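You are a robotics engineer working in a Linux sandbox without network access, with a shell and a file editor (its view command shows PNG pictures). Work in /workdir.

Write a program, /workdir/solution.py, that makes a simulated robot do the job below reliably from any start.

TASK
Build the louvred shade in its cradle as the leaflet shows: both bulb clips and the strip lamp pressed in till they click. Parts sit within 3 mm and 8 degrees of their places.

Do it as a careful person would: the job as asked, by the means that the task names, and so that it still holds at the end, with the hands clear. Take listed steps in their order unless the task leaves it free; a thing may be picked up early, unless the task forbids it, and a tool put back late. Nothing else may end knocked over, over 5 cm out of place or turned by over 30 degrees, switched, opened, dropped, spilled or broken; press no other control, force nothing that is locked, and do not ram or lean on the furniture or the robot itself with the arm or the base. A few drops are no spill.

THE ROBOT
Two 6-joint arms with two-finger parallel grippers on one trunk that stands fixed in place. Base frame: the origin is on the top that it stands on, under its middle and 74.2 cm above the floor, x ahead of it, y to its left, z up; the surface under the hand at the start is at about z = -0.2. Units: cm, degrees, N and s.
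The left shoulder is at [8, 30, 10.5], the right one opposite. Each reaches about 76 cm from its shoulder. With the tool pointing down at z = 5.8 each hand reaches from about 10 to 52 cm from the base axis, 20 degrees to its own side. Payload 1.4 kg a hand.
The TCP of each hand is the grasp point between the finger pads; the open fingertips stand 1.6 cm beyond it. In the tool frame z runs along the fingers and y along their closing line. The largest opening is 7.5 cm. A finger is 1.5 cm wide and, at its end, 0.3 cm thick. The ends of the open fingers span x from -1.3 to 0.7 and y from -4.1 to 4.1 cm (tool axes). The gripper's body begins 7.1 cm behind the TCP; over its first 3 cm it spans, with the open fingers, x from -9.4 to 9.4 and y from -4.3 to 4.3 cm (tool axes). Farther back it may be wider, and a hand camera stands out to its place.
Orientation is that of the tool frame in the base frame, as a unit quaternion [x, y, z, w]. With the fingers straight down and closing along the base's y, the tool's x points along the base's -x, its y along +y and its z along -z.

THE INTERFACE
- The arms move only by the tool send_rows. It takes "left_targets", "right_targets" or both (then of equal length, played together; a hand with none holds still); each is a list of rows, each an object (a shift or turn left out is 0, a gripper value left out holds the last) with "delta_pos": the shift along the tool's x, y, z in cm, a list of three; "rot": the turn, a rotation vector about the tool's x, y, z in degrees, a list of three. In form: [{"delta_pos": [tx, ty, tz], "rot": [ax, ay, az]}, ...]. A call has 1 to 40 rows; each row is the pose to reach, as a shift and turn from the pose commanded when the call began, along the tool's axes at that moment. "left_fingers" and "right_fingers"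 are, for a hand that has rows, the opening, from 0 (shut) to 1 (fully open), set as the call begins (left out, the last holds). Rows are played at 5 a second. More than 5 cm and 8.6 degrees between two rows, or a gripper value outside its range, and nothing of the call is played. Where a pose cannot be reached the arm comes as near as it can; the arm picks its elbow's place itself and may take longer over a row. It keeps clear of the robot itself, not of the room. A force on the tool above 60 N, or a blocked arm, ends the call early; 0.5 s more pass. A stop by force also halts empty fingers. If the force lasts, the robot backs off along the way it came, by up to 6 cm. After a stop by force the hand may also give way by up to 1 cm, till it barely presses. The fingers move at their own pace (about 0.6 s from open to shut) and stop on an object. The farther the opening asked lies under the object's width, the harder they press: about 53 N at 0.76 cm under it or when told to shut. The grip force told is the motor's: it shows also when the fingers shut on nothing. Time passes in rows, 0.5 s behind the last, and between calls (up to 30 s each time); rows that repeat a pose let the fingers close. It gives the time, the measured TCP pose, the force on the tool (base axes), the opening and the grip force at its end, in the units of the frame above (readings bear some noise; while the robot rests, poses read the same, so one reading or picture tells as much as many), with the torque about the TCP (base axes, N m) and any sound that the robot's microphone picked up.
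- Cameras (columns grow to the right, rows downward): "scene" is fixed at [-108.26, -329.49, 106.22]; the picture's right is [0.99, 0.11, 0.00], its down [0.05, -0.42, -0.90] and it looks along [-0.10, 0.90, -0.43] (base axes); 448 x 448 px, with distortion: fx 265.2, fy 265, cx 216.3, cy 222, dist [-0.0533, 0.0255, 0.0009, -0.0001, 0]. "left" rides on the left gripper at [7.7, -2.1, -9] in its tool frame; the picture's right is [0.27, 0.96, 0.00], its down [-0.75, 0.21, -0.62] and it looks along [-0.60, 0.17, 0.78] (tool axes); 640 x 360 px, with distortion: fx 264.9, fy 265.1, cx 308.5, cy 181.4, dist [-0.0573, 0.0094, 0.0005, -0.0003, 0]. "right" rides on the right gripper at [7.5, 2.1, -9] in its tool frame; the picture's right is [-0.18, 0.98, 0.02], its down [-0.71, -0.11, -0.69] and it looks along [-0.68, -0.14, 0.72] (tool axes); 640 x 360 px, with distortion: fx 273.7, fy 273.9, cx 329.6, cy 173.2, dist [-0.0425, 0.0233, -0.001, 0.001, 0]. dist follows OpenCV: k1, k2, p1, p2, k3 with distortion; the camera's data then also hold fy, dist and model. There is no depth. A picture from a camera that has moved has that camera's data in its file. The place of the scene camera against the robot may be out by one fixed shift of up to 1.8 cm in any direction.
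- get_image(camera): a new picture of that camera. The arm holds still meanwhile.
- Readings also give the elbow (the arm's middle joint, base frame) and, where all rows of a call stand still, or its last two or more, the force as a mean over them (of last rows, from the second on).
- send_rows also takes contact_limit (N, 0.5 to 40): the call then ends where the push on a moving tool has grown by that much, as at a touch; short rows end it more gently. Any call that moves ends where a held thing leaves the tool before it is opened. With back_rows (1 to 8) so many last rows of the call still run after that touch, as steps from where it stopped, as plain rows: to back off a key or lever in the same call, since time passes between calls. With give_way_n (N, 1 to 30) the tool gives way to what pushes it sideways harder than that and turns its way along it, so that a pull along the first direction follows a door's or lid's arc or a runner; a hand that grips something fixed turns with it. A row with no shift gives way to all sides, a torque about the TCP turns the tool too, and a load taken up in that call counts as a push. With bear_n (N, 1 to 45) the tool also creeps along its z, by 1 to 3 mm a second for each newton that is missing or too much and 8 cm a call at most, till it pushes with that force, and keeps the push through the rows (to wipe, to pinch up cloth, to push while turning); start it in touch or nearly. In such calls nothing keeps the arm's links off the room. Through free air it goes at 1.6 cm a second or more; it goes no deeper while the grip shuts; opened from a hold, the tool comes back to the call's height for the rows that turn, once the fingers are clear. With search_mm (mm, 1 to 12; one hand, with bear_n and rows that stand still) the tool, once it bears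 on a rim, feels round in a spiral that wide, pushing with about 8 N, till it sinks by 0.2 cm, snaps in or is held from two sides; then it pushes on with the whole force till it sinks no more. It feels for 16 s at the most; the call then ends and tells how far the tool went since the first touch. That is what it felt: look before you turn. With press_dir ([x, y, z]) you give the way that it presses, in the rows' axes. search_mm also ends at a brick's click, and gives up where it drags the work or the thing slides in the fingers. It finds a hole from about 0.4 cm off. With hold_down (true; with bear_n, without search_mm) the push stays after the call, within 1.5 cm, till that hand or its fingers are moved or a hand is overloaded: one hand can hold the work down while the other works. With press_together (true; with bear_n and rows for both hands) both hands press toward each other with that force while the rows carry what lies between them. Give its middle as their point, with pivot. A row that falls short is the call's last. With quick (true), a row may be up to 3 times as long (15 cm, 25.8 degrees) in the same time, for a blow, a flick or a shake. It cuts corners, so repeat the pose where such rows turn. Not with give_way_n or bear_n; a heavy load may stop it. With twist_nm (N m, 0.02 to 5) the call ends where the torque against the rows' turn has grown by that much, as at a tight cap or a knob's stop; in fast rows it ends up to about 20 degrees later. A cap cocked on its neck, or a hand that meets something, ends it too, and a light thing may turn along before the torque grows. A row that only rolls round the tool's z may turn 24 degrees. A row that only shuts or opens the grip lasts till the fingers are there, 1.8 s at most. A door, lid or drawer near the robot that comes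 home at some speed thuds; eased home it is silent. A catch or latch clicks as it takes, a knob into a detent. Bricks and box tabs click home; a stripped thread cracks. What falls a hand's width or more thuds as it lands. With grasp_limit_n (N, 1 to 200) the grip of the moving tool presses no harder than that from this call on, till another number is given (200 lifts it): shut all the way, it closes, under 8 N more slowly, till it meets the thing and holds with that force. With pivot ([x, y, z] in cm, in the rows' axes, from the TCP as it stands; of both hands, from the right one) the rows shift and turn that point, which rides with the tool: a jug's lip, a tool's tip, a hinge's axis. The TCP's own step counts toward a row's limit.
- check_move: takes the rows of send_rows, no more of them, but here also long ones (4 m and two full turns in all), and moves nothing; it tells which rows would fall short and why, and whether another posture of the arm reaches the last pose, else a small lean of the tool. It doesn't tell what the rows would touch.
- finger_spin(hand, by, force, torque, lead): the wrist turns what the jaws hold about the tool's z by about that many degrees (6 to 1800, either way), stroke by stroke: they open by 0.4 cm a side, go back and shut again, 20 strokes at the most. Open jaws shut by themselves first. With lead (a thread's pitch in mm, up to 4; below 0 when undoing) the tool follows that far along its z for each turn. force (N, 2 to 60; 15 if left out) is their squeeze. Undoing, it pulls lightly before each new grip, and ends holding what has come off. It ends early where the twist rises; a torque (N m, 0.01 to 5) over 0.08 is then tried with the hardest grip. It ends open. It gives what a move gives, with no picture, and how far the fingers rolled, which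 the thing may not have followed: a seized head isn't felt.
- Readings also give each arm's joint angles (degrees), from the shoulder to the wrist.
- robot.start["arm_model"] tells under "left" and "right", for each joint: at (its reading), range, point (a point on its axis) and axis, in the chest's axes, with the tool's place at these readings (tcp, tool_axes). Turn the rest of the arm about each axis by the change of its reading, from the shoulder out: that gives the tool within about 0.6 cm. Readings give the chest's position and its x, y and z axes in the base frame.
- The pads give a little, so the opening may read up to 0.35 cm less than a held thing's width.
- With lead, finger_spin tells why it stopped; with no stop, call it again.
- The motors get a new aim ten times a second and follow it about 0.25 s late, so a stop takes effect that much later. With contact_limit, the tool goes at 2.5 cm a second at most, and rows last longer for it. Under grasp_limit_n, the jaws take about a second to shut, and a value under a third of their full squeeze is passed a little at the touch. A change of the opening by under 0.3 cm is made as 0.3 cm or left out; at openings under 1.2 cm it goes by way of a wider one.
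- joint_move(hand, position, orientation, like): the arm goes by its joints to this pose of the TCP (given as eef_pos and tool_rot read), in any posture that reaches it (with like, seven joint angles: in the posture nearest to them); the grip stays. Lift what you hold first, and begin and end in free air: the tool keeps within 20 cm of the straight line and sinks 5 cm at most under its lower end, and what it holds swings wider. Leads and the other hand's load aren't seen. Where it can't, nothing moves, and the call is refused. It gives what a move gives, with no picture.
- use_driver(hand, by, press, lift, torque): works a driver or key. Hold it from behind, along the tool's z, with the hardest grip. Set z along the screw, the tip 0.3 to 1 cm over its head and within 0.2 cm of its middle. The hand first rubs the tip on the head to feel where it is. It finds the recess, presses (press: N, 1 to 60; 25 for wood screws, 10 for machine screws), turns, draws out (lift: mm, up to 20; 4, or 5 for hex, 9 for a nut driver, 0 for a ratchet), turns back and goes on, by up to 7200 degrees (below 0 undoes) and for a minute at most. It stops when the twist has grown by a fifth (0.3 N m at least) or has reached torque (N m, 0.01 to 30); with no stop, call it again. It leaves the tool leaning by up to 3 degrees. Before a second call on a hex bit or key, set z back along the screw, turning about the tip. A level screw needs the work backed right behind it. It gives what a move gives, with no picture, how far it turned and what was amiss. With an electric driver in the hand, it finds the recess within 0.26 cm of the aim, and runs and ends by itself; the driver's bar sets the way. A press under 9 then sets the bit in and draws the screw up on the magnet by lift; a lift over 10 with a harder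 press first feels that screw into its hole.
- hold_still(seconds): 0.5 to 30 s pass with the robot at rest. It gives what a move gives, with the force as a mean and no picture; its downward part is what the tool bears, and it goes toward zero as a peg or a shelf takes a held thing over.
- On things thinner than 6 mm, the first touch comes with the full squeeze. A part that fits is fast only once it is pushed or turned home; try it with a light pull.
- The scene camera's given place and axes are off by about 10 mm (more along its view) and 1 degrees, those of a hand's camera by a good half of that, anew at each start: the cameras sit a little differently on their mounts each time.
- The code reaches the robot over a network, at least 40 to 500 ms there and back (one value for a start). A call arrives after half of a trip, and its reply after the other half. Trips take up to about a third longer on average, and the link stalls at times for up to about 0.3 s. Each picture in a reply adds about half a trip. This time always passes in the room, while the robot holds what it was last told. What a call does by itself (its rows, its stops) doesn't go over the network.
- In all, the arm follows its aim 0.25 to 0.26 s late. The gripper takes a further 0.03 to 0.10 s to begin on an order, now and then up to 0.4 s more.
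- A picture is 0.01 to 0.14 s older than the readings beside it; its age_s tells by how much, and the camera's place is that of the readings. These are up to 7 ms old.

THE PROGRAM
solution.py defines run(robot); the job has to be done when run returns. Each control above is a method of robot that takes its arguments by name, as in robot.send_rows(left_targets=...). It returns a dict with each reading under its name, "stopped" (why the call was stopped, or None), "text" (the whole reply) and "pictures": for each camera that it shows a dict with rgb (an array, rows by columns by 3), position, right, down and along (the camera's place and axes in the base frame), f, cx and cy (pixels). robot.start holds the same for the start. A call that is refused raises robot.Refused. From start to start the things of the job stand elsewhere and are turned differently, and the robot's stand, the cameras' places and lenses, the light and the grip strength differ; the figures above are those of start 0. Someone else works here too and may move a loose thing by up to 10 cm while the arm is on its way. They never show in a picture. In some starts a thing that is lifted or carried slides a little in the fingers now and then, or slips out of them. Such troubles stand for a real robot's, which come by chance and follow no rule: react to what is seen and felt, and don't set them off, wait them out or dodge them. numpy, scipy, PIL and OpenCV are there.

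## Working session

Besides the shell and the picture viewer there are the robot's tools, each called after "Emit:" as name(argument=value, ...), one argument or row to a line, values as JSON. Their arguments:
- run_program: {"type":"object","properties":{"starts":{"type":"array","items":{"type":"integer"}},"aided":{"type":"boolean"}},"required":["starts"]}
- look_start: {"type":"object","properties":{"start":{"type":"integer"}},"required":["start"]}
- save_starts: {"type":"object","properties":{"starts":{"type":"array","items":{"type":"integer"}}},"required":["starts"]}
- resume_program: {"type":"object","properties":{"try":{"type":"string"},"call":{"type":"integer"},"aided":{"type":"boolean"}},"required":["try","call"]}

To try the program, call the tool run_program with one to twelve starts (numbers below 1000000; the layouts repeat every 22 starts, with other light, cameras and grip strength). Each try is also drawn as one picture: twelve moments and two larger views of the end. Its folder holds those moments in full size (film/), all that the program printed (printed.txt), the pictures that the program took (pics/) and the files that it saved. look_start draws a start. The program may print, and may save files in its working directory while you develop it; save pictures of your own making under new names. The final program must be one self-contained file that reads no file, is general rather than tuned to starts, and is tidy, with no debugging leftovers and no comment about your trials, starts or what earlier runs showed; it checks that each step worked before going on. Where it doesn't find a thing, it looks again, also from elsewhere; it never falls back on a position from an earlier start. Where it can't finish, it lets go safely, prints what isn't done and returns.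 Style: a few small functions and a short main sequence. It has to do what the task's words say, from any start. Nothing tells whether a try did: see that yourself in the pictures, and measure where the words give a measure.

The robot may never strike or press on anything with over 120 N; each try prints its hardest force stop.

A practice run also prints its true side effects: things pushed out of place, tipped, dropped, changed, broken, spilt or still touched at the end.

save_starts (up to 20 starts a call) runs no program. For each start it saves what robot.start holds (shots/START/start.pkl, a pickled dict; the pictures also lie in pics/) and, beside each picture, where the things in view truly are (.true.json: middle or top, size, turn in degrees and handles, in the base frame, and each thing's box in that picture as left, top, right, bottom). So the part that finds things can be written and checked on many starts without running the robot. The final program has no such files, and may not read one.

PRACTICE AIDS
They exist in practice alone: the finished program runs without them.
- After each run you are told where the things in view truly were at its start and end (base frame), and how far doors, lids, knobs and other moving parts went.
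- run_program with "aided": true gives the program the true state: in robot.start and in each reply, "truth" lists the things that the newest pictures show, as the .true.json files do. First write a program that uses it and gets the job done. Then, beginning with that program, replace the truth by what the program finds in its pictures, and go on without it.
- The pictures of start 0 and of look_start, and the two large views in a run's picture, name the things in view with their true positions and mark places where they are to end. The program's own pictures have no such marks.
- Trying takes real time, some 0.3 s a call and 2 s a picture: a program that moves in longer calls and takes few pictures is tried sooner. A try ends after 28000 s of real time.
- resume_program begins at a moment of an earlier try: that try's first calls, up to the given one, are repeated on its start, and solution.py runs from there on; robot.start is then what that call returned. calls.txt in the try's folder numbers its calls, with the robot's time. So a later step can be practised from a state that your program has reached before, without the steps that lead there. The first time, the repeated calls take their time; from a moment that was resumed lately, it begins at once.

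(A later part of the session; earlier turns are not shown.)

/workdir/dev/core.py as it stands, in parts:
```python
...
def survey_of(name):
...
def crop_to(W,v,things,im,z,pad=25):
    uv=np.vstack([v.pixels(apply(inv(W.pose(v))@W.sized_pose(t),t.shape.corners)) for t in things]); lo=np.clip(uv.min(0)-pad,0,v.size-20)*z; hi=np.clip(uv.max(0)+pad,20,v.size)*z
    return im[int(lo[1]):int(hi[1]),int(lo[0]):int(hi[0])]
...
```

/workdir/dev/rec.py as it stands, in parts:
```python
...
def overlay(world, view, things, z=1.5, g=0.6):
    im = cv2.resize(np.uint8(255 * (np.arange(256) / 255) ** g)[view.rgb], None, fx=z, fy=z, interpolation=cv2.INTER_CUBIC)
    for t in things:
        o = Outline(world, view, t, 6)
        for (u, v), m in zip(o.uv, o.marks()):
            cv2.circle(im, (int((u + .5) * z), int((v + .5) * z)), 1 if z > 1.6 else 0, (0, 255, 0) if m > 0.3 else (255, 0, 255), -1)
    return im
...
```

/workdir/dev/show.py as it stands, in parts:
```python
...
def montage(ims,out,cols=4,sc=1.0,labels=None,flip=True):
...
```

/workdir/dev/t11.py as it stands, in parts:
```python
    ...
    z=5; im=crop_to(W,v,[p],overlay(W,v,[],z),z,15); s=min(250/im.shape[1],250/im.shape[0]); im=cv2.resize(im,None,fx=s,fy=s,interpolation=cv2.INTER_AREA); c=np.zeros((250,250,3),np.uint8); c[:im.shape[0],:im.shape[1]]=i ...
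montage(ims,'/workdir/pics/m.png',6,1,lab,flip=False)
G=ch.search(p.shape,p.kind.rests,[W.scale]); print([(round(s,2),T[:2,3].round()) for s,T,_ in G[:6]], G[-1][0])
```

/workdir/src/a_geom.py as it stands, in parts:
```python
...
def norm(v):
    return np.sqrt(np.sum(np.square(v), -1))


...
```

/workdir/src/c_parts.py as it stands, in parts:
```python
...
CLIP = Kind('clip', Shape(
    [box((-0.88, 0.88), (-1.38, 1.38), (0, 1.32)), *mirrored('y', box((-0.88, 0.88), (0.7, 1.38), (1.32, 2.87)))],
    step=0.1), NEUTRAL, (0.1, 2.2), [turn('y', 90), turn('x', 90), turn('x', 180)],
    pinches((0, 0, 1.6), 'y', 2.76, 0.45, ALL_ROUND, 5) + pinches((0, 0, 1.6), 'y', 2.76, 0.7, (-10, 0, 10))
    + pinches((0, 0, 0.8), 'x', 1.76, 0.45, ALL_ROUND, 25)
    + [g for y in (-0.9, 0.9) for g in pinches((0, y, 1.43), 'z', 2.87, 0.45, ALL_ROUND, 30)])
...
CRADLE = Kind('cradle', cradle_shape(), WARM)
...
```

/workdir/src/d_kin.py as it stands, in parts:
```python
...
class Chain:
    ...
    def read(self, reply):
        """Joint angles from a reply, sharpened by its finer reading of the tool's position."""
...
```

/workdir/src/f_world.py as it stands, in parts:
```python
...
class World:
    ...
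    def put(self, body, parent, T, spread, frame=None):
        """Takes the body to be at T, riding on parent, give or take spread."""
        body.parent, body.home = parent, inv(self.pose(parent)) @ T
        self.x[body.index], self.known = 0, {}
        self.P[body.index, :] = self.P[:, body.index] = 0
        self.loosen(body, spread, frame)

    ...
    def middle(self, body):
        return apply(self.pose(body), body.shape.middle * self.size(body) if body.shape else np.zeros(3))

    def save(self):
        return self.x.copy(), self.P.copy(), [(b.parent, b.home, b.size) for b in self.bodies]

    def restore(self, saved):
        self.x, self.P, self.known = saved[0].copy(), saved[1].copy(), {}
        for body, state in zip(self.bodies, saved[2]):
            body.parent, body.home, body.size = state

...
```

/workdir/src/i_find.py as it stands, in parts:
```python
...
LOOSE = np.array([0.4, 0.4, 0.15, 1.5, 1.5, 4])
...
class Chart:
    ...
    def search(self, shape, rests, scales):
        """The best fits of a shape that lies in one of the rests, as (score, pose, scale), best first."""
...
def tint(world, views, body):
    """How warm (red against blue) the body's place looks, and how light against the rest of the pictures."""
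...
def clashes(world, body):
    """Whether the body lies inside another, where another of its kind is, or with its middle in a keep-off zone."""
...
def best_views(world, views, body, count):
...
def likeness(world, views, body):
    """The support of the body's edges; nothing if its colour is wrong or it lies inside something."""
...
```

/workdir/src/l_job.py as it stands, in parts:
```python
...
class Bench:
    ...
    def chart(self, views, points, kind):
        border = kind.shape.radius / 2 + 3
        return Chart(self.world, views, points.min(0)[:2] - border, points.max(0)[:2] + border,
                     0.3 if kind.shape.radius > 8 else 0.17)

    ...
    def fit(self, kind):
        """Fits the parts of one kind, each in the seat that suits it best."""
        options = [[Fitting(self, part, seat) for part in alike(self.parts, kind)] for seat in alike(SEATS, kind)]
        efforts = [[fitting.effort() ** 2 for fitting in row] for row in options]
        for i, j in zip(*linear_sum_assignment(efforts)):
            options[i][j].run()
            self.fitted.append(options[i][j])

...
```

Emit:
run_program(
  starts=[2,4,9,11,12,13],
  aided=true,
)

```text
start 2: the program ran to its end; ended at 1611 s after 745 calls; force stops 0; side effects: none; picture: runs/019_start2/film.png
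truly, at the start (base frame, cm): slotted trough middle [36.4, 24.3, 1.7], turned 151.0 degrees; reflector strip middle [16.6, -1.7, -0.3], turned 84.0 degrees; brass louvre middle [35.4, -28.7, 0.8], turned 1.0 degrees; brass louvre middle [38.3, -28.6, 0.8], turned 1.0 degrees; brass louvre middle [41.1, -28.6, 0.8], turned 1.0 degrees; brass louvre middle [43.8, -28.6, 0.8], turned 1.0 degrees; brass louvre middle [46.8, -28.5, 0.8], turned 1.0 degrees; brass louvre middle [49.4, -28.5, 0.8], turned 1.0 degrees; walnut end cheek middle [32.6, -28.7, 2.5], turned 1.0 degrees; walnut end cheek middle [52.3, -28.4, 2.5], turned 1.0 degrees; strip lamp middle [50.2, -1.5, 1.1], turned -89.0 degrees; dimmer packet middle [34.5, -42.6, 1.3], turned -12.0 degrees; white spares box inner wall middle [35.5, -52.1, -0.8], turned to 0.0 degrees (shut 90.0, open 0.0); white spares box wall top middle [35.1, -54.7, -0.8], turned to 0.0 degrees (shut 90.0, open 0.0); white spares box front wall middle [34.8, -57.3, -0.8], turned to -0.0 degrees (shut 90.0, open 0.0); white spares box left front ear middle [47.7, -58.9, -0.8], turned to -0.0 degrees (shut 90.0, open 0.0)
truly, at the end (base frame, cm): slotted trough middle [38.6, -4.7, 2.8], turned 91.0 degrees; brass louvre middle [38.7, -9.2, 5.2], turned 91.0 degrees; brass louvre middle [38.6, -6.2, 5.2], turned 91.0 degrees; brass louvre middle [38.7, -12.2, 5.2], turned 91.0 degrees; brass louvre middle [38.4, 2.8, 5.2], turned 91.0 degrees; brass louvre middle [38.5, -0.2, 5.2], turned 91.0 degrees; brass louvre middle [38.5, -3.2, 5.2], turned 91.0 degrees; walnut end cheek middle [38.4, 7.6, 3.6], turned -89.0 degrees; walnut end cheek middle [38.9, -16.9, 3.6], turned 91.0 degrees; strip lamp middle [38.6, -4.7, 2.5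], turned -89.0 degrees; dimmer packet middle [34.5, -42.6, 1.3], turned -12.0 degrees; white spares box inner wall middle [35.5, -52.1, -0.8], turned to 0.0 degrees (shut 90.0, open 0.0); white spares box wall top middle [35.1, -54.7, -0.8], turned to 0.0 degrees (shut 90.0, open 0.0); white spares box front wall middle [34.8, -57.3, -0.8], turned to -0.0 degrees (shut 90.0, open 0.0); white spares box right side middle [20.6, -64.5, -0.8], turned to 0.0 degrees (shut 90.0, open 0.0); white spares box middle [33.5, -66.3, -0.8], turned 172.0 degrees
truly, parts that move: white spares box inner wall turns from 90 (shut) to 0 (open) degrees: 0 at the start, 0 to 0 on the way, 0 at the end; white spares box wall top turns from 90 (shut) to 0 (open) degrees: 0 at the start, 0 to 0 on the way, 0 at the end; white spares box front wall turns from 90 (shut) to 0 (open) degrees: -0 at the start, -0 to -0 on the way, -0 at the end; white spares box left front ear turns from 90 (shut) to 0 (open) degrees: -0 at the start, -0 to -0 on the way, -0 at the end; white spares box right side turns from 90 (shut) to 0 (open) degrees: 0 at the start, 0 to 0 on the way, 0 at the end; white spares box right front ear turns from 90 (shut) to 0 (open) degrees: -0 at the start, -0 to -0 on the way, -0 at the end; white spares box left side turns from 90 (shut) to 0 (open) degrees: 0 at the start, 0 to 0 on the way, 0 at the end; white spares box back wall turns from 90 (shut) to 0 (open) degrees: -0 at the start, -0 to -0 on the way, -0 at the end
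clip: the arm fell short
louvre: it is not in its seat
The shade is built.

start 4: the program ran to its end; ended at 1877 s after 899 calls; force stops 0; side effects: none; picture: runs/019_start4/film.png
truly, at the start (base frame, cm): slotted trough middle [23.7, 25.2, 2.9], turned 94.0 degrees; brass louvre middle [35.2, -29.2, 1.9], turned 3.0 degrees; brass louvre middle [38.5, -29.0, 1.9], turned 3.0 degrees; brass louvre middle [41.5, -28.8, 1.9], turned 3.0 degrees; brass louvre middle [44.6, -28.6, 1.9], turned 3.0 degrees; brass louvre middle [47.8, -28.5, 1.9], turned 3.0 degrees; brass louvre middle [50.9, -28.3, 1.9], turned 3.0 degrees; walnut end cheek middle [32.1, -29.4, 3.8], turned 3.0 degrees; walnut end cheek middle [54.1, -28.1, 3.8], turned 3.0 degrees; strip lamp middle [45.4, 3.6, 1.2], turned -83.0 degrees; dimmer packet middle [38.5, -43.9, 1.3], turned -9.0 degrees; white spares box inner wall middle [40.4, -54.7, 0.1], turned to 0.0 degrees (shut 90.0, open 0.0); white spares box wall top middle [40.4, -57.4, 0.1], turned to 0.0 degrees (shut 90.0, open 0.0); white spares box front wall middle [40.4, -60.0, 0.1], turned to -0.0 degrees (shut 90.0, open 0.0); white spares box left front ear middle [53.4, -59.9, 0.1], turned to -0.0 degrees (shut 90.0, open 0.0); leaflet middle [64.0, 2.1, 13.2], turned -87.0 degrees
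truly, at the end (base frame, cm): slotted trough middle [38.3, -4.9, 4.1], turned 93.0 degrees; brass louvre middle [38.7, -13.2, 6.8], turned 93.0 degrees; brass louvre middle [38.1, -3.2, 6.8], turned -86.0 degrees; brass louvre middle [38.3, -6.6, 6.8], turned -87.0 degrees; brass louvre middle [38.6, -10.0, 6.8], turned -87.0 degrees; brass louvre middle [37.9, 3.5, 6.8], turned 93.0 degrees; brass louvre middle [38.0, 0.1, 6.8], turned 94.0 degrees; walnut end cheek middle [37.5, 8.8, 5.1], turned -87.0 degrees; walnut end cheek middle [39.1, -18.6, 5.1], turned 93.0 degrees; strip lamp middle [38.3, -4.9, 3.8], turned -87.0 degrees; dimmer packet middle [38.5, -43.9, 1.3], turned -9.0 degrees; white spares box right front ear middle [27.4, -59.8, 0.1], turned to -0.0 degrees (shut 90.0, open 0.0); white spares box inner wall middle [40.4, -54.7, 0.1], turned to 0.0 degrees (shut 90.0, open 0.0); white spares box wall top middle [40.4, -57.4, 0.1], turned to 0.0 degrees (shut 90.0, open 0.0); white spares box front wall middle [40.4, -60.0, 0.1], turned to -0.0 degrees (shut 90.0, open 0.0); white spares box right side middle [27.3, -69.0, 0.1], turned to 0.0 degrees (shut 90.0, open 0.0)
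truly, parts that move: white spares box inner wall turns from 90 (shut) to 0 (open) degrees: 0 at the start, 0 to 0 on the way, 0 at the end; white spares box wall top turns from 90 (shut) to 0 (open) degrees: 0 at the start, 0 to 0 on the way, 0 at the end; white spares box front wall turns from 90 (shut) to 0 (open) degrees: -0 at the start, -0 to -0 on the way, -0 at the end; white spares box left front ear turns from 90 (shut) to 0 (open) degrees: -0 at the start, -0 to -0 on the way, -0 at the end; white spares box right side turns from 90 (shut) to 0 (open) degrees: 0 at the start, 0 to 0 on the way, 0 at the end; white spares box right front ear turns from 90 (shut) to 0 (open) degrees: -0 at the start, -0 to -0 on the way, -0 at the end
lamp: it is not where it was
clip: it is not where it was
louvre: it does not go in
The shade is built.

start 9: the program ran to its end; ended at 1234 s after 649 calls; force stops 0; side effects: none; picture: runs/019_start9/film.png
truly, at the start (base frame, cm): slotted trough middle [27.3, 28.7, 2.1], turned -175.0 degrees; reflector strip middle [14.0, 5.4, -0.1], turned -82.0 degrees; brass louvre middle [31.5, -28.3, 1.1], turned 4.0 degrees; brass louvre middle [34.7, -28.0, 1.1], turned 4.0 degrees; brass louvre middle [37.8, -27.8, 1.1], turned 4.0 degrees; brass louvre middle [40.7, -27.7, 1.1], turned 4.0 degrees; brass louvre middle [44.0, -27.4, 1.1], turned 4.0 degrees; brass louvre middle [46.9, -27.3, 1.1], turned 4.0 degrees; walnut end cheek middle [28.5, -28.5, 3.0], turned 4.0 degrees; walnut end cheek middle [50.1, -27.0, 3.0], turned 4.0 degrees; strip lamp middle [45.4, -0.3, 1.5], turned -86.0 degrees; dimmer packet middle [34.9, -43.6, 0.5], turned -2.0 degrees; white spares box inner wall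 middle [38.5, -53.6, -0.6], turned to 0.0 degrees (shut 90.0, open 0.0); white spares box wall top middle [38.1, -56.3, -0.6], turned to 0.0 degrees (shut 90.0, open 0.0); white spares box front wall middle [37.7, -58.9, -0.6], turned to -0.0 degrees (shut 90.0, open 0.0); leaflet middle [59.0, 0.9, 12.5], turned -85.0 degrees
truly, at the end (base frame, cm): slotted trough middle [34.2, -4.1, 3.3], turned 93.0 degrees; reflector strip middle [34.1, -4.1, 1.5], turned -87.0 degrees; brass louvre middle [34.4, -9.0, 6.0], turned 94.0 degrees; brass louvre middle [34.2, -5.7, 6.0], turned 93.0 degrees; brass louvre middle [34.6, -12.3, 6.0], turned 94.0 degrees; brass louvre middle [34.0, -2.4, 6.0], turned 93.0 degrees; brass louvre middle [33.8, 0.8, 6.0], turned 94.0 degrees; brass louvre middle [33.6, 4.1, 6.0], turned 93.0 degrees; walnut end cheek middle [34.9, -17.6, 4.3], turned 94.0 degrees; walnut end cheek middle [33.3, 9.4, 4.3], turned 93.0 degrees; bulb clip middle [33.5, 7.2, 2.4], turned -86.0 degrees; strip lamp middle [34.2, -4.1, 3.0], turned -87.0 degrees; dimmer packet middle [34.9, -43.6, 0.5], turned -2.0 degrees; white spares box inner wall middle [38.5, -53.6, -0.6], turned to 0.0 degrees (shut 90.0, open 0.0); white spares box wall top middle [38.1, -56.3, -0.6], turned to 0.0 degrees (shut 90.0, open 0.0); white spares box front wall middle [37.7, -58.9, -0.6], turned to -0.0 degrees (shut 90.0, open 0.0)
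truly, parts that move: white spares box inner wall turns from 90 (shut) to 0 (open) degrees: 0 at the start, 0 to 0 on the way, 0 at the end; white spares box wall top turns from 90 (shut) to 0 (open) degrees: 0 at the start, 0 to 0 on the way, 0 at the end; white spares box front wall turns from 90 (shut) to 0 (open) degrees: -0 at the start, -0 to -0 on the way, -0 at the end; white spares box left front ear turns from 90 (shut) to 0 (open) degrees: -0 at the start, -0 to -0 on the way, -0 at the end; white spares box right side turns from 90 (shut) to 0 (open) degrees: 0 at the start, 0 to 0 on the way, 0 at the end; white spares box right front ear turns from 90 (shut) to 0 (open) degrees: -0 at the start, -0 to -0 on the way, -0 at the end; white spares box left side turns from 90 (shut) to 0 (open) degrees: 0 at the start, 0 to 0 on the way, 0 at the end; white spares box back wall turns from 90 (shut) to 0 (open) degrees: -0 at the start, -0 to -0 on the way, -0 at the end
clip: there is no way to move it
The shade is built.

start 11: the program ran to its end; ended at 1102 s after 631 calls; force stops 0; side effects: none; picture: runs/019_start11/film.png
truly, at the start (base frame, cm): slotted trough middle [31.6, 22.9, 2.7], turned 28.0 degrees; brass louvre middle [31.8, -32.3, 1.8], turned -6.0 degrees; brass louvre middle [34.9, -32.7, 1.8], turned -6.0 degrees; brass louvre middle [37.9, -33.0, 1.8], turned -6.0 degrees; brass louvre middle [40.7, -33.2, 1.8], turned -6.0 degrees; brass louvre middle [43.8, -33.6, 1.8], turned -6.0 degrees; brass louvre middle [46.6, -33.8, 1.8], turned -6.0 degrees; walnut end cheek middle [28.9, -32.0, 3.6], turned -6.0 degrees; walnut end cheek middle [49.7, -34.1, 3.6], turned -6.0 degrees; bulb clip middle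 [44.7, -23.0, 0.8], turned 98.0 degrees; strip lamp middle [49.3, 13.8, 1.2], turned 90.0 degrees; dimmer packet middle [31.8, -52.1, 1.3], turned -10.0 degrees; leaflet middle [64.5, -6.9, 13.2], turned -95.0 degrees; white spares box inner wall middle [28.9, -61.2, 0.1], turned to 0.0 degrees (shut 90.0, open 0.0); white spares box front wall middle [27.8, -66.4, 0.1], turned to -0.0 degrees (shut 90.0, open 0.0)
truly, at the end (base frame, cm): slotted trough middle [38.2, -9.0, 3.9], turned -96.0 degrees; brass louvre middle [37.8, -13.7, 6.5], turned 84.0 degrees; brass louvre middle [38.1, -10.6, 6.5], turned 84.0 degrees; brass louvre middle [38.4, -7.4, 6.5], turned 84.0 degrees; brass louvre middle [37.4, -16.9, 6.5], turned 84.0 degrees; brass louvre middle [39.0, -1.0, 6.5], turned 84.0 degrees; brass louvre middle [38.7, -4.2, 6.5], turned 84.0 degrees; walnut end cheek middle [39.5, 4.0, 4.8], turned 84.0 degrees; walnut end cheek middle [37.0, -22.0, 4.8], turned 84.0 degrees; strip lamp middle [38.2, -9.0, 3.6], turned 85.0 degrees; dimmer packet middle [31.8, -52.1, 1.3], turned -10.0 degrees; white spares box inner wall middle [28.9, -61.2, 0.1], turned to 0.0 degrees (shut 90.0, open 0.0); white spares box wall top middle [28.4, -63.8, 0.1], turned to 0.0 degrees (shut 90.0, open 0.0); white spares box front wall middle [27.8, -66.4, 0.1], turned to -0.0 degrees (shut 90.0, open 0.0); white spares box left front ear middle [40.6, -68.9, 0.1], turned to -0.0 degrees (shut 90.0, open 0.0); white spares box right side middle [13.3, -72.6, 0.1], turned to 0.0 degrees (shut 90.0, open 0.0)
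truly, parts that move: white spares box inner wall turns from 90 (shut) to 0 (open) degrees: 0 at the start, 0 to 0 on the way, 0 at the end; white spares box front wall turns from 90 (shut) to 0 (open) degrees: -0 at the start, -0 to -0 on the way, -0 at the end; white spares box right side turns from 90 (shut) to 0 (open) degrees: 0 at the start, 0 to 0 on the way, 0 at the end; white spares box right front ear turns from 90 (shut) to 0 (open) degrees: -0 at the start, -0 to -0 on the way, -0 at the end; white spares box left side turns from 90 (shut) to 0 (open) degrees: 0 at the start, 0 to 0 on the way, 0 at the end; white spares box back wall turns from 90 (shut) to 0 (open) degrees: -0 at the start, -0 to -0 on the way, -0 at the end; white spares box left front ear turns from 90 (shut) to 0 (open) degrees: -0 at the start, -0 to -0 on the way, -0 at the end; white spares box wall top turns from 90 (shut) to 0 (open) degrees: 0 at the start, 0 to 0 on the way, 0 at the end
clip: the fingers missed it
The shade is built.

start 12: the program ran to its end; ended at 899 s after 498 calls; force stops 0; side effects: none; picture: runs/019_start12/film.png
truly, at the start (base frame, cm): 
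truly, at the end (base frame, cm): 
The shade is built.

start 13: the program ran to its end; ended at 857 s after 370 calls; force stops 0; side effects: sp dimmer was pushed out of place; tr reflector is still touched; picture: runs/019_start13/film.png
truly, at the start (base frame, cm): slotted trough middle [26.5, 30.2, 2.3], turned 94.0 degrees; brass louvre middle [35.2, -26.2, 1.3], turned 5.0 degrees; brass louvre middle [38.2, -25.9, 1.3], turned 5.0 degrees; brass louvre middle [41.0, -25.6, 1.3], turned 5.0 degrees; brass louvre middle [43.7, -25.4, 1.3], turned 5.0 degrees; brass louvre middle [46.7, -25.1, 1.3], turned 5.0 degrees; brass louvre middle [49.4, -24.8, 1.3], turned 5.0 degrees; walnut end cheek middle [52.4, -24.5, 3.1], turned 5.0 degrees; bulb clip middle [46.4, -13.0, 0.4], turned 122.0 degrees; strip lamp middle [47.9, 2.2, 1.7], turned -85.0 degrees; dimmer packet middle [27.6, -43.2, 5.0], turned -59.0 degrees; white spares box inner wall middle [40.4, -48.1, -0.3], turned to 0.0 degrees (shut 90.0, open 0.0); white spares box wall top middle [40.2, -50.7, -0.3], turned to 0.0 degrees (shut 90.0, open 0.0); white spares box front wall middle [40.0, -53.4, -0.3], turned to -0.0 degrees (shut 90.0, open 0.0); white spares box left front ear middle [53.0, -54.0, -0.3], turned to -0.0 degrees (shut 90.0, open 0.0); leaflet middle [61.6, 3.5, 12.8], turned -85.0 degrees
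truly, at the end (base frame, cm): slotted trough middle [36.7, -1.8, 3.4], turned 95.0 degrees; reflector strip middle [29.9, -34.0, 16.3], turned 50.0 degrees; brass louvre middle [35.2, -26.2, 1.3], turned 5.0 degrees; brass louvre middle [38.2, -25.9, 1.3], turned 5.0 degrees; brass louvre middle [41.0, -25.6, 1.3], turned 5.0 degrees; brass louvre middle [43.7, -25.4, 1.3], turned 5.0 degrees; brass louvre middle [49.4, -24.8, 1.3], turned 5.0 degrees; walnut end cheek middle [32.4, -26.4, 3.1], turned 5.0 degrees; walnut end cheek middle [52.4, -24.5, 3.1], turned 5.0 degrees; bulb clip middle [23.9, -23.5, 0.4], turned 35.0 degrees; bulb clip middle [46.4, -13.0, 0.4], turned 122.0 degrees; strip lamp middle [47.9, 2.0, 1.7], turned -85.0 degrees; leaflet middle [61.8, 3.4, 12.8], turned -85.0 degrees; dimmer packet middle [22.9, -48.8, 1.0], turned -145.0 degrees; white spares box inner wall middle [41.0, -49.0, -0.3], turned to 0.0 degrees (shut 90.0, open 0.0); white spares box wall top middle [40.8, -51.7, -0.3], turned to 0.0 degrees (shut 90.0, open 0.0)
truly, parts that move: white spares box inner wall turns from 90 (shut) to 0 (open) degrees: 0 at the start, 0 to 0 on the way, 0 at the end; white spares box wall top turns from 90 (shut) to 0 (open) degrees: 0 at the start, 0 to 0 on the way, 0 at the end; white spares box front wall turns from 90 (shut) to 0 (open) degrees: -0 at the start, -0 to -0 on the way, -0 at the end; white spares box left front ear turns from 90 (shut) to 0 (open) degrees: -0 at the start, -0 to -0 on the way, 0 at the end; white spares box right side turns from 90 (shut) to 0 (open) degrees: 0 at the start, 0 to 0 on the way, -0 at the end; white spares box right front ear turns from 90 (shut) to 0 (open) degrees: -0 at the start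, -0 to -0 on the way, 0 at the end; white spares box back wall turns from 90 (shut) to 0 (open) degrees: -0 at the start, -0 to -0 on the way, -0 at the end; white spares box left side turns from 90 (shut) to 0 (open) degrees: 0 at the start, 0 to 0 on the way, -0 at the end
reflector: stopped in row 4 (right hand): the held thing left the tool; the commanded pose is now the measured one
reflector: there is no way to move it
reflector: the fingers missed it
reflector: there is no way to move it
reflector: it is not where it was
reflector: it is not where it was
reflector: there is no way to move it
reflector: the fingers missed it
too many troubles
```

```bash
cd /workdir && dev/l 019_start13 90 400 "load|lined|peck|lag" 90
```

```text
90 down [.21 .12 .16 .2 -.1 0] T[36.5, -1.8, 3.4] 95.0 0
95 check trough 2 [.40 .28] [.12 .03 .09] T[36.6, -1.8, 3.4] 95.0 0
95 === 1 reflector cpu 36
95 plan 0 right 32.77 6.74 [36.40 -1.90 2.07 .3 .2 95.1] cpu 36
98   view reflector [.54 .50 .46]
98 seen [-.01 .02 0 0 0 0]
100   view reflector [.51 .47 .43]
102 grip [.10 .05 -.05 0 .1 0] 4.54 4.74
104   view reflector [.40 .45 .41]
104 in hand [.04 -.04 .01 -.1 0 -.1]
107   view reflector [.48 .48 .43] [.49 .44 .46] [.50 .28 .48]
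107 in hand = [-.35 -.27 6.45 -.2 -.2 -.4] T(-.44 -.23 6.44 y0 t0)
111   view reflector [.52 .54 .50] [.48 .55 .42] [.63 .34 .47]
111 in hand [0 .02 .02 .3 -.1 0] [-.12 0 1.84 .1 0 0] T(-.20 .02 1.84 y0 t0)
116 down [-.10 .11 .74 .2 .2 -.2] T(.01 .10 .74 y0 t0)
118 wedged 5.09 4.90
119   TEXT stopped in row 4 (right hand): the held thing left the tool; the commanded pose is now the measured one
119 TROUBLE stopped in row 4 (right hand): the held thing left the tool; the commanded pose is now the measured one
119 TROUBLE there is no way to move it
119 scan 7 [1.95 3.32 4.06]
135 find reflector .42 .48 [48.93 5.08 .55]
135 scan 6 [1.59 2.37 3.46]
149 find reflector .36 .48 [48.91 1.33 1.01]
149 scan 7 [.93 1.81 3.73]
166 find reflector .36 .30 [49.14 .27 .95]
166 plan 0 left 48.31 5.94 [36.39 -1.92 2.06 .1 .2 95.0] cpu 44
169   view reflector [.40 .36 .25]
169 seen [-.04 0 -.12 .4 -.2 .1]
171   view reflector [.31 .26 .25]
173 grip [.12 -1.16 .16 2.5 .5 -.5] 2.26 4.74
176 TROUBLE the fingers missed it
176 scan 7 [2.58 2.99 3.74]
191 find reflector .59 .48 [53.50 8.03 .39]
191 TROUBLE there is no way to move it
191 scan 15 [.91 1.91 3.17]
223 find reflector .45 .30 [37.80 43.17 .13]
223 plan 0 left 37.92 6.74 [36.38 -1.89 2.06 -.2 .1 -84.9] cpu 48
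226   view reflector [.06 .02 .11]
226 TROUBLE it is not where it was
226 scan 8 [1.95 2.44 3.91]
242 find reflector .38 .48 [51.94 29.52 -.09]
242 scan 5 [1.11 2.01 3.27]
253 find reflector .41 .48 [51.78 26.95 .42]
253 scan 11 [.84 1.96 3.33]
276 find reflector .41 .30 [51.82 26.86 .41]
276 plan 0 left 63.61 6.74 [36.38 -1.91 2.06 .1 .1 95.1] cpu 54
279   view reflector [.18 .14 .10]
279 TROUBLE it is not where it was
279 scan 8 [2.21 2.71 3.76]
295 find reflector .35 .48 [51.85 27.23 .56]
295 scan 4 [1.45 1.85 3.63]
304 find reflector .36 .48 [33.82 43.06 .02]
304 scan 10 [.60 1.81 3.47]
325 find reflector .36 .30 [27.80 42.60 -.27]
325 TROUBLE there is no way to move it
325 scan 16 [.51 2.09 3.19]
359 find reflector .43 .30 [49.25 2.09 .40]
359 plan 0 left 91.73 5.44 [36.38 -1.94 2.07 .1 .1 95.0] cpu 62
362   view reflector [.39 .34 .09]
362 seen [-.02 .15 .10 -.2 0 0]
364   view reflector [.31 .28 .12]
367 grip [0 -1.87 -.55 3.4 1.0 -.1] 2.27 4.74
370 TROUBLE the fingers missed it
370 END cpu 62
```

View /workdir/runs/019_start13/film.png

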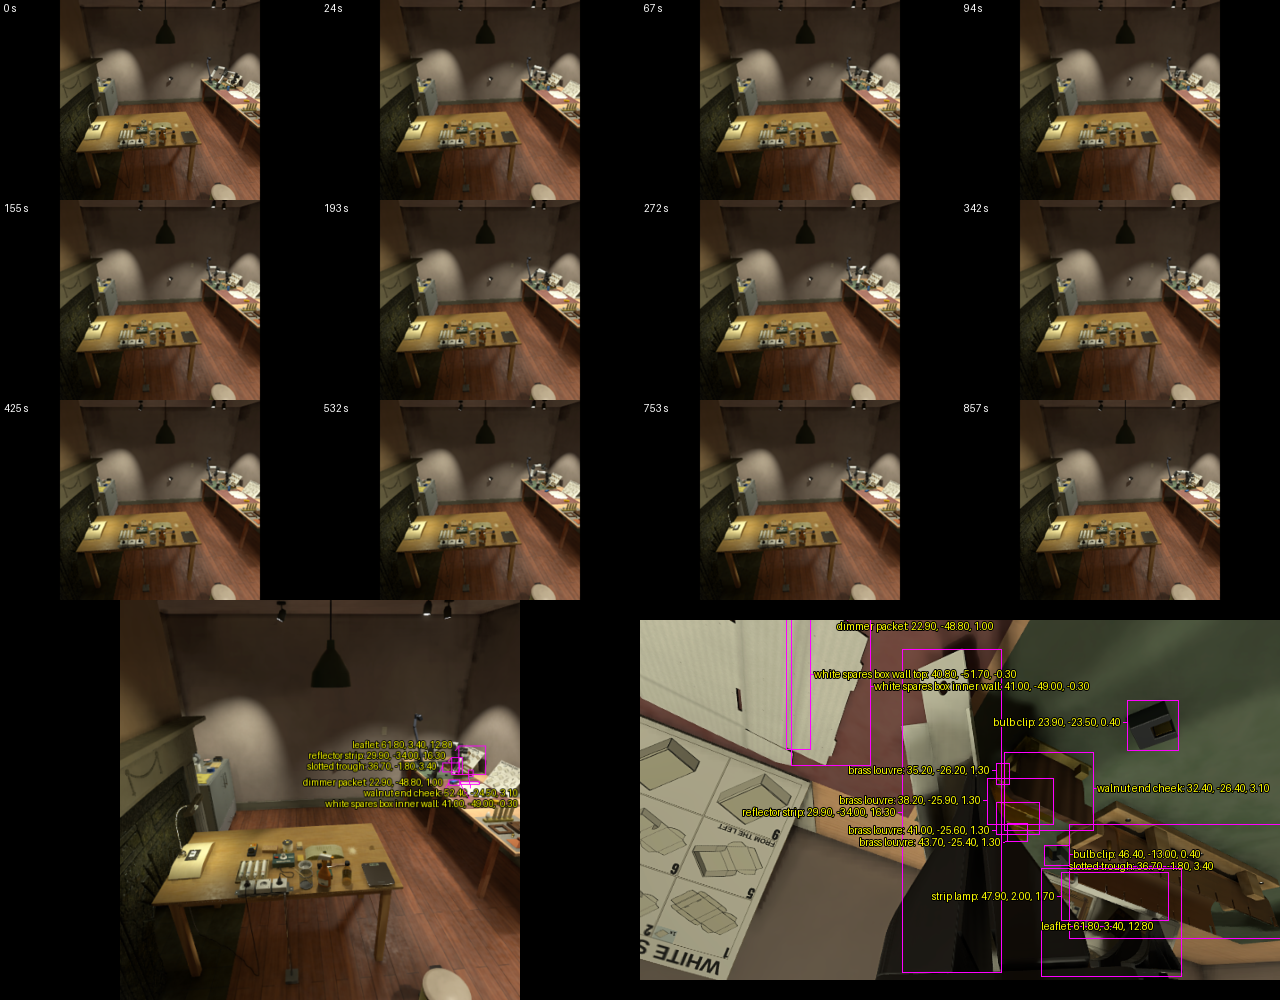

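```bash
cd /workdir && cat dev/tr.py; python dev/tr.py 019_start13 114 123 reflector | cut -c1-200; for s in 2 4 9 11 12; do echo == $s; grep -E "TROUBLE|wedged|route|TEXT" runs/019_start$s/log.txt | cut -c1-140 | head -14; done
```

```text
"""tr.py run from to name.."""
exec(open('/workdir/dev/core.py').read())
R=Run(sys.argv[1])
for n in range(int(sys.argv[2]),int(sys.argv[3])+1):
    nm,kw,r=R.L[n-R.n0]
    if nm=='get_image': continue
    s='left' if any(k.startswith('left') for k in kw) or kw.get('hand')=='left' else 'right'
    print(n,s[0],r[s+'_eef_pos'],'gap',round(kw.get(s+'_fingers',np.nan)*7.5,2),r[s+'_finger_gap'],r[s+'_grip_force'],r[s+'_wrist_force'],*[f"{t['name'][-6:]}{t['centre']}y{t['yaw']:.0f}t{t['tilt']}" for t in r.get('truth') or [] if any(k in t['name'] for k in sys.argv[4:])])
114 r [37.36, -6.84, 4.86] gap nan 4.54 58.9 [-1.8, -1.7, -1.5]  strip[36.7, -1.8, 3.5]y95t0
115 r [37.23, -7.0, 3.77] gap nan 4.54 59.2 [-0.8, -0.7, -1.0]  strip[36.6, -1.9, 2.3]y95t1
116 r [37.19, -6.99, 3.84] gap nan 4.54 59.3 [5.7, 3.2, 0.0]  strip[36.5, -1.9, 2.4]y95t0
117 r [37.18, -7.08, 3.8] gap nan 4.54 59.3 [-1.0, -1.5, -1.3]  strip[36.5, -1.9, 2.3]y95t0
118 r [37.23, -7.06, 3.83] gap 5.09 4.9 0.0 [2.1, 0.6, 1.9]  strip[36.5, -1.9, 1.7]y95t0
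119 r [37.25, -7.11, 3.84] gap 4.5 4.48 0.0 [0.2, 0.2, 0.6]  strip[36.7, -1.9, 1.9]y95t8
120 r [24.88, -36.79, 14.95] gap 0.0 0.07 58.3 [1.4, -0.3, 2.3]  strip[29.9, -34.0, 16.4]y50t43
121 l [44.86, -0.34, 32.9] gap 0.0 0.0 45.3 [-5.3, 3.8, -5.3]  strip[29.9, -34.0, 16.4]y50t43
123 l [32.27, 6.4, 10.21] gap 0.0 0.0 45.4 [0.2, -1.5, 2.9]  strip[29.9, -34.0, 16.4]y50t43
== 2
124 wedged 5.03 4.74
127 wedged 5.03 4.88
189   TEXT heard: snap
245   TEXT right hand out of reach, approached as far as the arm can: row 2 (row 2: the arm would meet the robot's body; short by 0.3 cm and
246 TROUBLE the arm fell short
303   TEXT heard: snap
330   TEXT heard: snap
649 TROUBLE it is not in its seat
== 4
86 TROUBLE it is not where it was
173 wedged 5.57 5.33
218   TEXT heard: snap
221 route 5 0.00
223 TROUBLE it is not where it was
223 route 7 0.00
271 route 13 -0.02
309   TEXT heard: snap
334   TEXT heard: snap
739 TROUBLE it does not go in
== 9
115 wedged 5.50 5.13
118 wedged 5.50 5.22
152 TROUBLE there is no way to move it
204 route 17 0.00
213 route 7 -0.15
229 route 6 0.00
256   TEXT heard: snap
268 route 6 0.00
324   TEXT heard: snap
352   TEXT heard: snap
== 11
80 TROUBLE the fingers missed it
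176 wedged 5.33 5.02
199 route 7 -0.13
222   TEXT heard: snap
266   TEXT heard: snap
289   TEXT heard: snap
== 12
122 wedged 5.51 5.19
177   TEXT heard: snap
222   TEXT heard: snap
250   TEXT heard: snap
```

```bash
cd /workdir && for s in 2 4 9 11 12; do echo == $s; tail -n 16 runs/019_start$s/log.txt | grep check | awk '{gsub(/[][]|T\(|\)/,""); printf "%s %s (%s %s %s) T %s %s %s %s| ", substr($3,1,3),$5,$7,$8,$9,$10,$11,$12,$14}' | sed 's/-\?0\.00/0/g; s/\b0\././g'; echo; done
```

```text
== 2
lou .36 (-.11 -.03 .06) T .04 .03 .03 t0| tro .51 (-.05 0 .05) T T38.6, -4.7, 2.8 0| ref .39 (.05 .03 .02) T .10 0 .01 t0| cli .26 (0 0 .01) T 20.56 0 .11 t0| cli .29 (.01 -.01 -.01) T .04 0 .12 t0| lam .38 (0 0 .02) T 0 0 .11 t5| che .50 (.01 -.02 -.02) T .02 -.06 -.05 t0| che .53 (.02 -.04 .01) T .07 -.04 0 t0| lou .62 (-.04 .01 0) T -.04 .04 .02 t0| lou .62 (-.04 .02 .02) T -.03 -.02 .02 t0| lou .49 (-.06 .04 .04) T -.01 .02 .03 t0| lou .49 (0 .09 -.01) T .01 .06 .03 t0| lou .54 (-.02 .10 .04) T .02 .01 .04 t0| lou .52 (-.04 .11 .07) T .03 .05 .04 t0| 
== 4
tro .50 (.05 -.04 .04) T T38.3, -4.9, 4.1 0| ref .40 (-.03 -.07 .06) T 0 -.10 .01 t0| cli .35 (-.04 0 .01) T 23.01 .04 .12 t0| cli .35 (.08 .02 0) T .03 .04 .12 t0| lam .27 (-.01 0 0) T 0 0 .16 t80| che .60 (-.01 .03 .06) T -.03 -.02 .06 t0| che .66 (.03 -.01 .06) T .03 .02 .09 t0| lou .41 (.12 .17 .23) T .04 .07 .04 t0| lou .52 (-.05 .05 .02) T -.10 -.01 .04 t0| lou .55 (-.03 .07 .03) T -.03 .09 .04 t0| lou .54 (.03 .06 .02) T .03 .10 .05 t0| lou .58 (0 .03 .04) T -.01 .02 .05 t2| lou .64 (0 -.06 .06) T .05 -.08 .06 t0| lou .63 (-.04 -.04 .03) T .05 .05 .05 t0| 
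== 9
lou .55 (.02 -.06 .04) T -.01 -.17 .06 t0| tro .61 (-.03 .03 .01) T T34.2, -4.1, 3.3 0| ref .45 (.04 -.04 .03) T -.01 -.10 .08 t0| cli .36 (-.03 0 .05) T -.01 .03 .10 t0| cli .29 (.03 -.03 -.01) T 0 -.13 .07 t0| lam .32 (.01 -.01 .02) T 0 0 .15 t0| che .63 (.01 -.04 .07) T -.04 -.04 .11 t0| che .54 (-.02 -.02 .12) T .03 -.17 .06 t0| lou .52 (.06 -.08 -.02) T .01 -.08 .10 t0| lou .51 (.03 .01 -.07) T .03 -.09 .10 t0| lou .51 (-.08 -.07 .04) T -.06 -.10 .09 t4| lou .52 (0 -.07 .06) T -.04 -.11 .08 t4| lou .57 (.01 -.08 .07) T -.03 -.12 .08 t0| lou .63 (.01 -.03 .06) T -.01 -.13 .07 t0| 
== 11
lou .52 (.05 -.07 .01) T -.01 -.06 .08 t0| tro .46 (-.08 -.03 -.01) T T38.2, -9.0, 3.9 0| ref .41 (.04 .02 .11) T -.01 .10 .02 t0| cli .37 (-.04 .01 .01) T -.02 .07 .05 t0| cli .25 (0 .02 0) T .01 .02 .05 t0| lam .20 (.02 -.03 .03) T 0 0 .14 t9| che .67 (-.02 -.02 .06) T -.03 .07 .04 t0| che .51 (.04 0 .06) T .02 .03 .01 t0| lou .49 (-.04 0 .13) T -.08 .04 .09 t4| lou .46 (-.03 -.05 .09) T -.05 .05 .09 t3| lou .51 (.04 .03 .07) T -.02 .05 .08 t0| lou .46 (.03 .01 .04) T .02 .05 .07 t0| lou .47 (.04 .07 .05) T -.05 .05 .07 t0| lou .44 (.05 -.08 .05) T -.01 -.05 .06 t0| 
== 12
lou .50 (.03 -.07 .05) T -6.56 .09 -.01 t0| tro .54 (.08 .06 .05) T T37.9, -8.0, 4.1 0| ref .43 (0 -.06 .04) T .10 .01 -.01 t0| cli .42 (-.01 -.02 .03) T .03 .04 .06 t0| cli .37 (.01 0 .02) T .07 -.04 .11 t0| lam .22 (-.05 -.04 -.01) T 0 0 .05 t6| che .61 (.03 .02 .06) T .10 .04 -.03 t0| che .52 (.01 -.02 .10) T .09 -.03 .01 t0| lou .50 (.02 .10 .06) T .03 .10 -.03 t0| lou .51 (-.06 .01 .06) T .04 -.04 -.03 t4| lou .49 (.01 -.06 .06) T .05 -.08 -.02 t0| lou .47 (.02 .10 0) T .04 .08 -.02 t0| lou .47 (-.02 -.01 -.01) T .05 .04 -.01 t4| lou .49 (.02 -.06 .10) T .06 -.09 0 t0| 
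```

```bash
cd /workdir && cat > solution.py <<'EOF'
def run(robot):
    def go(g=None, dz=0):
        kw = {} if g is None else {'right_fingers': g / 7.5}
        r = robot.send_rows(right_targets=[{'delta_pos': [0, 0, -dz]}] * 4, **kw)
        print(g, dz, r['right_eef_pos'], r['right_finger_gap'], r['right_grip_force'], r['stopped'], [(t['centre'], t['tilt']) for t in r['truth'] if 'reflector' in t['name'] or 'trough' in t['name']])
        return r['right_finger_gap']
    g = go()
    go(g - 0.12)
    g = go(5.2)
    go(g - 0.05)
    g = go(5.05)
    go(g - 0.05)
    g = go(5.2)
    go(g - 0.2)
    g = go(5.2)
    go(g)
    go(None, 0.8)
EOF
```

```text
(no output)
```

Emit:
resume_program(
  try="019_start13",
  call=118,
  aided=true,
)

```text
start 13: the program ran to its end; ended at 262 s after 11 calls; force stops 0; side effects: tr trough is still touched; picture: runs/020_start13/film.png
truly, at the start (base frame, cm): slotted trough middle [26.5, 30.2, 2.3], turned 94.0 degrees; brass louvre middle [35.2, -26.2, 1.3], turned 5.0 degrees; brass louvre middle [38.2, -25.9, 1.3], turned 5.0 degrees; brass louvre middle [41.0, -25.6, 1.3], turned 5.0 degrees; brass louvre middle [43.7, -25.4, 1.3], turned 5.0 degrees; brass louvre middle [46.7, -25.1, 1.3], turned 5.0 degrees; brass louvre middle [49.4, -24.8, 1.3], turned 5.0 degrees; walnut end cheek middle [52.4, -24.5, 3.1], turned 5.0 degrees; bulb clip middle [46.4, -13.0, 0.4], turned 122.0 degrees; strip lamp middle [47.9, 2.2, 1.7], turned -85.0 degrees; dimmer packet middle [27.6, -43.2, 5.0], turned -59.0 degrees; white spares box inner wall middle [40.4, -48.1, -0.3], turned to 0.0 degrees (shut 90.0, open 0.0); white spares box wall top middle [40.2, -50.7, -0.3], turned to 0.0 degrees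 (shut 90.0, open 0.0); white spares box front wall middle [40.0, -53.4, -0.3], turned to -0.0 degrees (shut 90.0, open 0.0); white spares box left front ear middle [53.0, -54.0, -0.3], turned to -0.0 degrees (shut 90.0, open 0.0); leaflet middle [61.6, 3.5, 12.8], turned -85.0 degrees
truly, at the end (base frame, cm): slotted trough middle [36.6, -1.9, 3.4], turned 95.0 degrees; reflector strip middle [36.5, -2.0, 1.7], turned 95.0 degrees; walnut end cheek middle [52.4, -24.5, 3.1], turned 5.0 degrees; bulb clip middle [46.4, -13.0, 0.4], turned 122.0 degrees; strip lamp middle [47.9, 2.2, 1.7], turned -85.0 degrees; leaflet middle [61.6, 3.5, 12.8], turned -85.0 degrees; dimmer packet middle [27.6, -43.2, 5.0], turned -59.0 degrees; white spares box inner wall middle [40.4, -48.1, -0.3], turned to 0.0 degrees (shut 90.0, open 0.0)
truly, parts that move: white spares box inner wall turns from 90 (shut) to 0 (open) degrees: 0 at the start, 0 to 0 on the way, 0 at the end; white spares box wall top turns from 90 (shut) to 0 (open) degrees: 0 at the start, 0 to 0 on the way, 0 at the end; white spares box front wall turns from 90 (shut) to 0 (open) degrees: -0 at the start, -0 to -0 on the way, -0 at the end; white spares box left front ear turns from 90 (shut) to 0 (open) degrees: -0 at the start, -0 to -0 on the way, -0 at the end; white spares box right side turns from 90 (shut) to 0 (open) degrees: 0 at the start, 0 to 0 on the way, 0 at the end
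None 0 [37.22, -7.07, 3.83] 4.9 0.2 None [([36.6, -1.9, 3.4], 0)]
4.78 0 [37.18, -7.1, 3.82] 4.64 2.4 None [([36.6, -1.9, 3.4], 0)]
5.2 0 [37.22, -7.08, 3.84] 4.9 0.1 None [([36.6, -1.9, 3.4], 0)]
4.8500000000000005 0 [37.22, -7.04, 3.93] 4.8 0.1 None [([36.6, -1.9, 3.4], 0)]
5.05 0 [37.22, -7.04, 3.93] 4.98 0.1 None [([36.6, -1.9, 3.4], 0)]
4.930000000000001 0 [37.23, -7.05, 3.93] 4.98 0.0 None [([36.6, -1.9, 3.4], 0)]
5.2 0 [37.22, -7.04, 3.94] 5.0 0.1 None [([36.6, -1.9, 3.4], 0)]
4.8 0 [37.26, -7.05, 3.93] 4.7 0.1 None [([36.6, -1.9, 3.4], 0)]
5.2 0 [37.24, -7.04, 3.94] 5.0 0.1 None [([36.6, -1.9, 3.4], 0)]
5.0 0 [37.24, -7.04, 3.94] 5.0 0.0 None [([36.6, -1.9, 3.4], 0)]
None 0.8 [37.13, -7.15, 3.98] 5.02 0.0 None [([36.6, -1.9, 3.4], 0)]
```

```bash
cd /workdir && cat > dev/t15.py <<'EOF'
"""t15 kindindex run..: true find against the best phantoms"""
exec(open('/workdir/dev/core.py').read())
ims=[];lab=[]
for run in sys.argv[2:]:
    R,b,views,th=survey_of(run); W=b.world; p=b.parts[int(sys.argv[1])]
    if p.home is None: continue
    m0=W.middle(p); p.home=None; t=time.time()
    ch=b.chart(views,b.area,p.kind if p.kind is CLIP else CRADLE); G=ch.search(p.shape,p.kind.rests,[W.scale]); st=W.save(); res=[]; done=[]
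    for i,(sc,T,_) in enumerate(G):
        W.restore(st); W.put(p,None,T,LOOSE); m=W.middle(p)
        if any(norm(m-d)<4 for d in done): continue
        near=not clashes(W,p) and best_views(W,views,p,7)
        if near and likeness(W,near,p):
            done.append(m); W.fit(near,[p]); res.append((likeness(W,near,p),i,sc,W.middle(p),tint(W,near,p),W.save(),near))
            if len(res)==10: break
    res.sort(key=lambda r:-r[0]); print(run,f'{time.time()-t:.0f}s')
    k=0
    for l,i,sc,m,ti,s,near in res[:4]:
        print(f'  {l:.2f} #{i} {sc:.2f}',m.round(1),np.round(ti,2),f'd={norm(m-m0):.1f}')
        if norm(m-m0)>14 and not k:
            k=1; W.restore(s); v=near[-1]; z=2; im=crop_to(W,v,[p],overlay(W,v,[p],z),z); s=min(510/im.shape[1],400/im.shape[0]); im=cv2.resize(im,None,fx=s,fy=s,interpolation=cv2.INTER_AREA); c=np.zeros((400,510,3),np.uint8); c[:im.shape[0],:im.shape[1]]=im[:400,:510]; ims.append(c); lab.append(f'{run} {l:.2f}')
if ims: montage(ims,'/workdir/pics/m.png',3,1,lab,flip=False)
EOF
python dev/t15.py 1 019_start13 019_start12 019_start2 019_start9 019_start11 018_start7
```

```text
019_start13 3s
  0.70 #0 0.36 [15.7  2.9  0.8] [-0.04  2.98] d=0.1
  0.42 #16 0.18 [49.8 -4.1  0.4] [-0.    2.33] d=34.8
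  0.42 #8 0.19 [49.6  0.6  0.3] [-0.01  2.53] d=34.0
  0.41 #39 0.14 [52.  27.1  0.1] [0.09 1.78] d=43.7
019_start12 3s
  0.67 #0 0.32 [27.8 -6.7  0.7] [-0.02  2.8 ] d=0.1
  0.62 #68 0.13 [56.  -3.   0.4] [0.04 1.58] d=28.5
  0.50 #44 0.14 [ 55.6 -11.8   0.6] [0.09 1.65] d=28.4
  0.38 #11 0.19 [51.1 -5.2  0.2] [-0.02  2.63] d=23.4
019_start2 3s
  0.72 #0 0.37 [15.6 -1.7  0.7] [-0.01  3.9 ] d=0.0
  0.35 #43 0.13 [55.  22.4  0.3] [0.01 2.19] d=46.2
  0.34 #10 0.18 [15.1 -7.9  0.6] [-0.01  3.36] d=6.2
  0.34 #27 0.16 [50.5 -1.2  1. ] [-0.    2.68] d=34.9
019_start9 3s
  0.72 #0 0.39 [12.1  5.2  0.7] [-0.02  3.16] d=0.1
  0.34 #6 0.21 [10.9 12.9  0.4] [-0.03  2.96] d=7.9
  0.33 #3 0.23 [13.  -0.8  0.7] [-0.01  3.12] d=6.0
  0.31 #15 0.19 [45.2 -3.4  0.5] [-0.    2.38] d=34.1
019_start11 3s
  0.63 #0 0.34 [24.5 -8.2  0.8] [-0.    3.11] d=0.1
  0.36 #41 0.14 [58.8 21.7 -0. ] [0.06 1.64] d=45.5
  0.31 #49 0.13 [ 22.  -42.5  -0.1] [0.07 1.51] d=34.4
  0.29 #40 0.14 [49.6 17.7 -0. ] [-0.02  2.67] d=36.1
018_start7 3s
  0.68 #0 0.42 [20.4 -7.2  0.8] [-0.02  3.28] d=0.1
  0.35 #23 0.16 [55.8 -9.9  0.5] [0.05 1.78] d=35.5
  0.33 #21 0.17 [22.3 39.3 -0. ] [0.1  1.71] d=46.5
  0.33 #20 0.17 [45.1 38.9 -0.3] [0.09 1.66] d=52.3
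```

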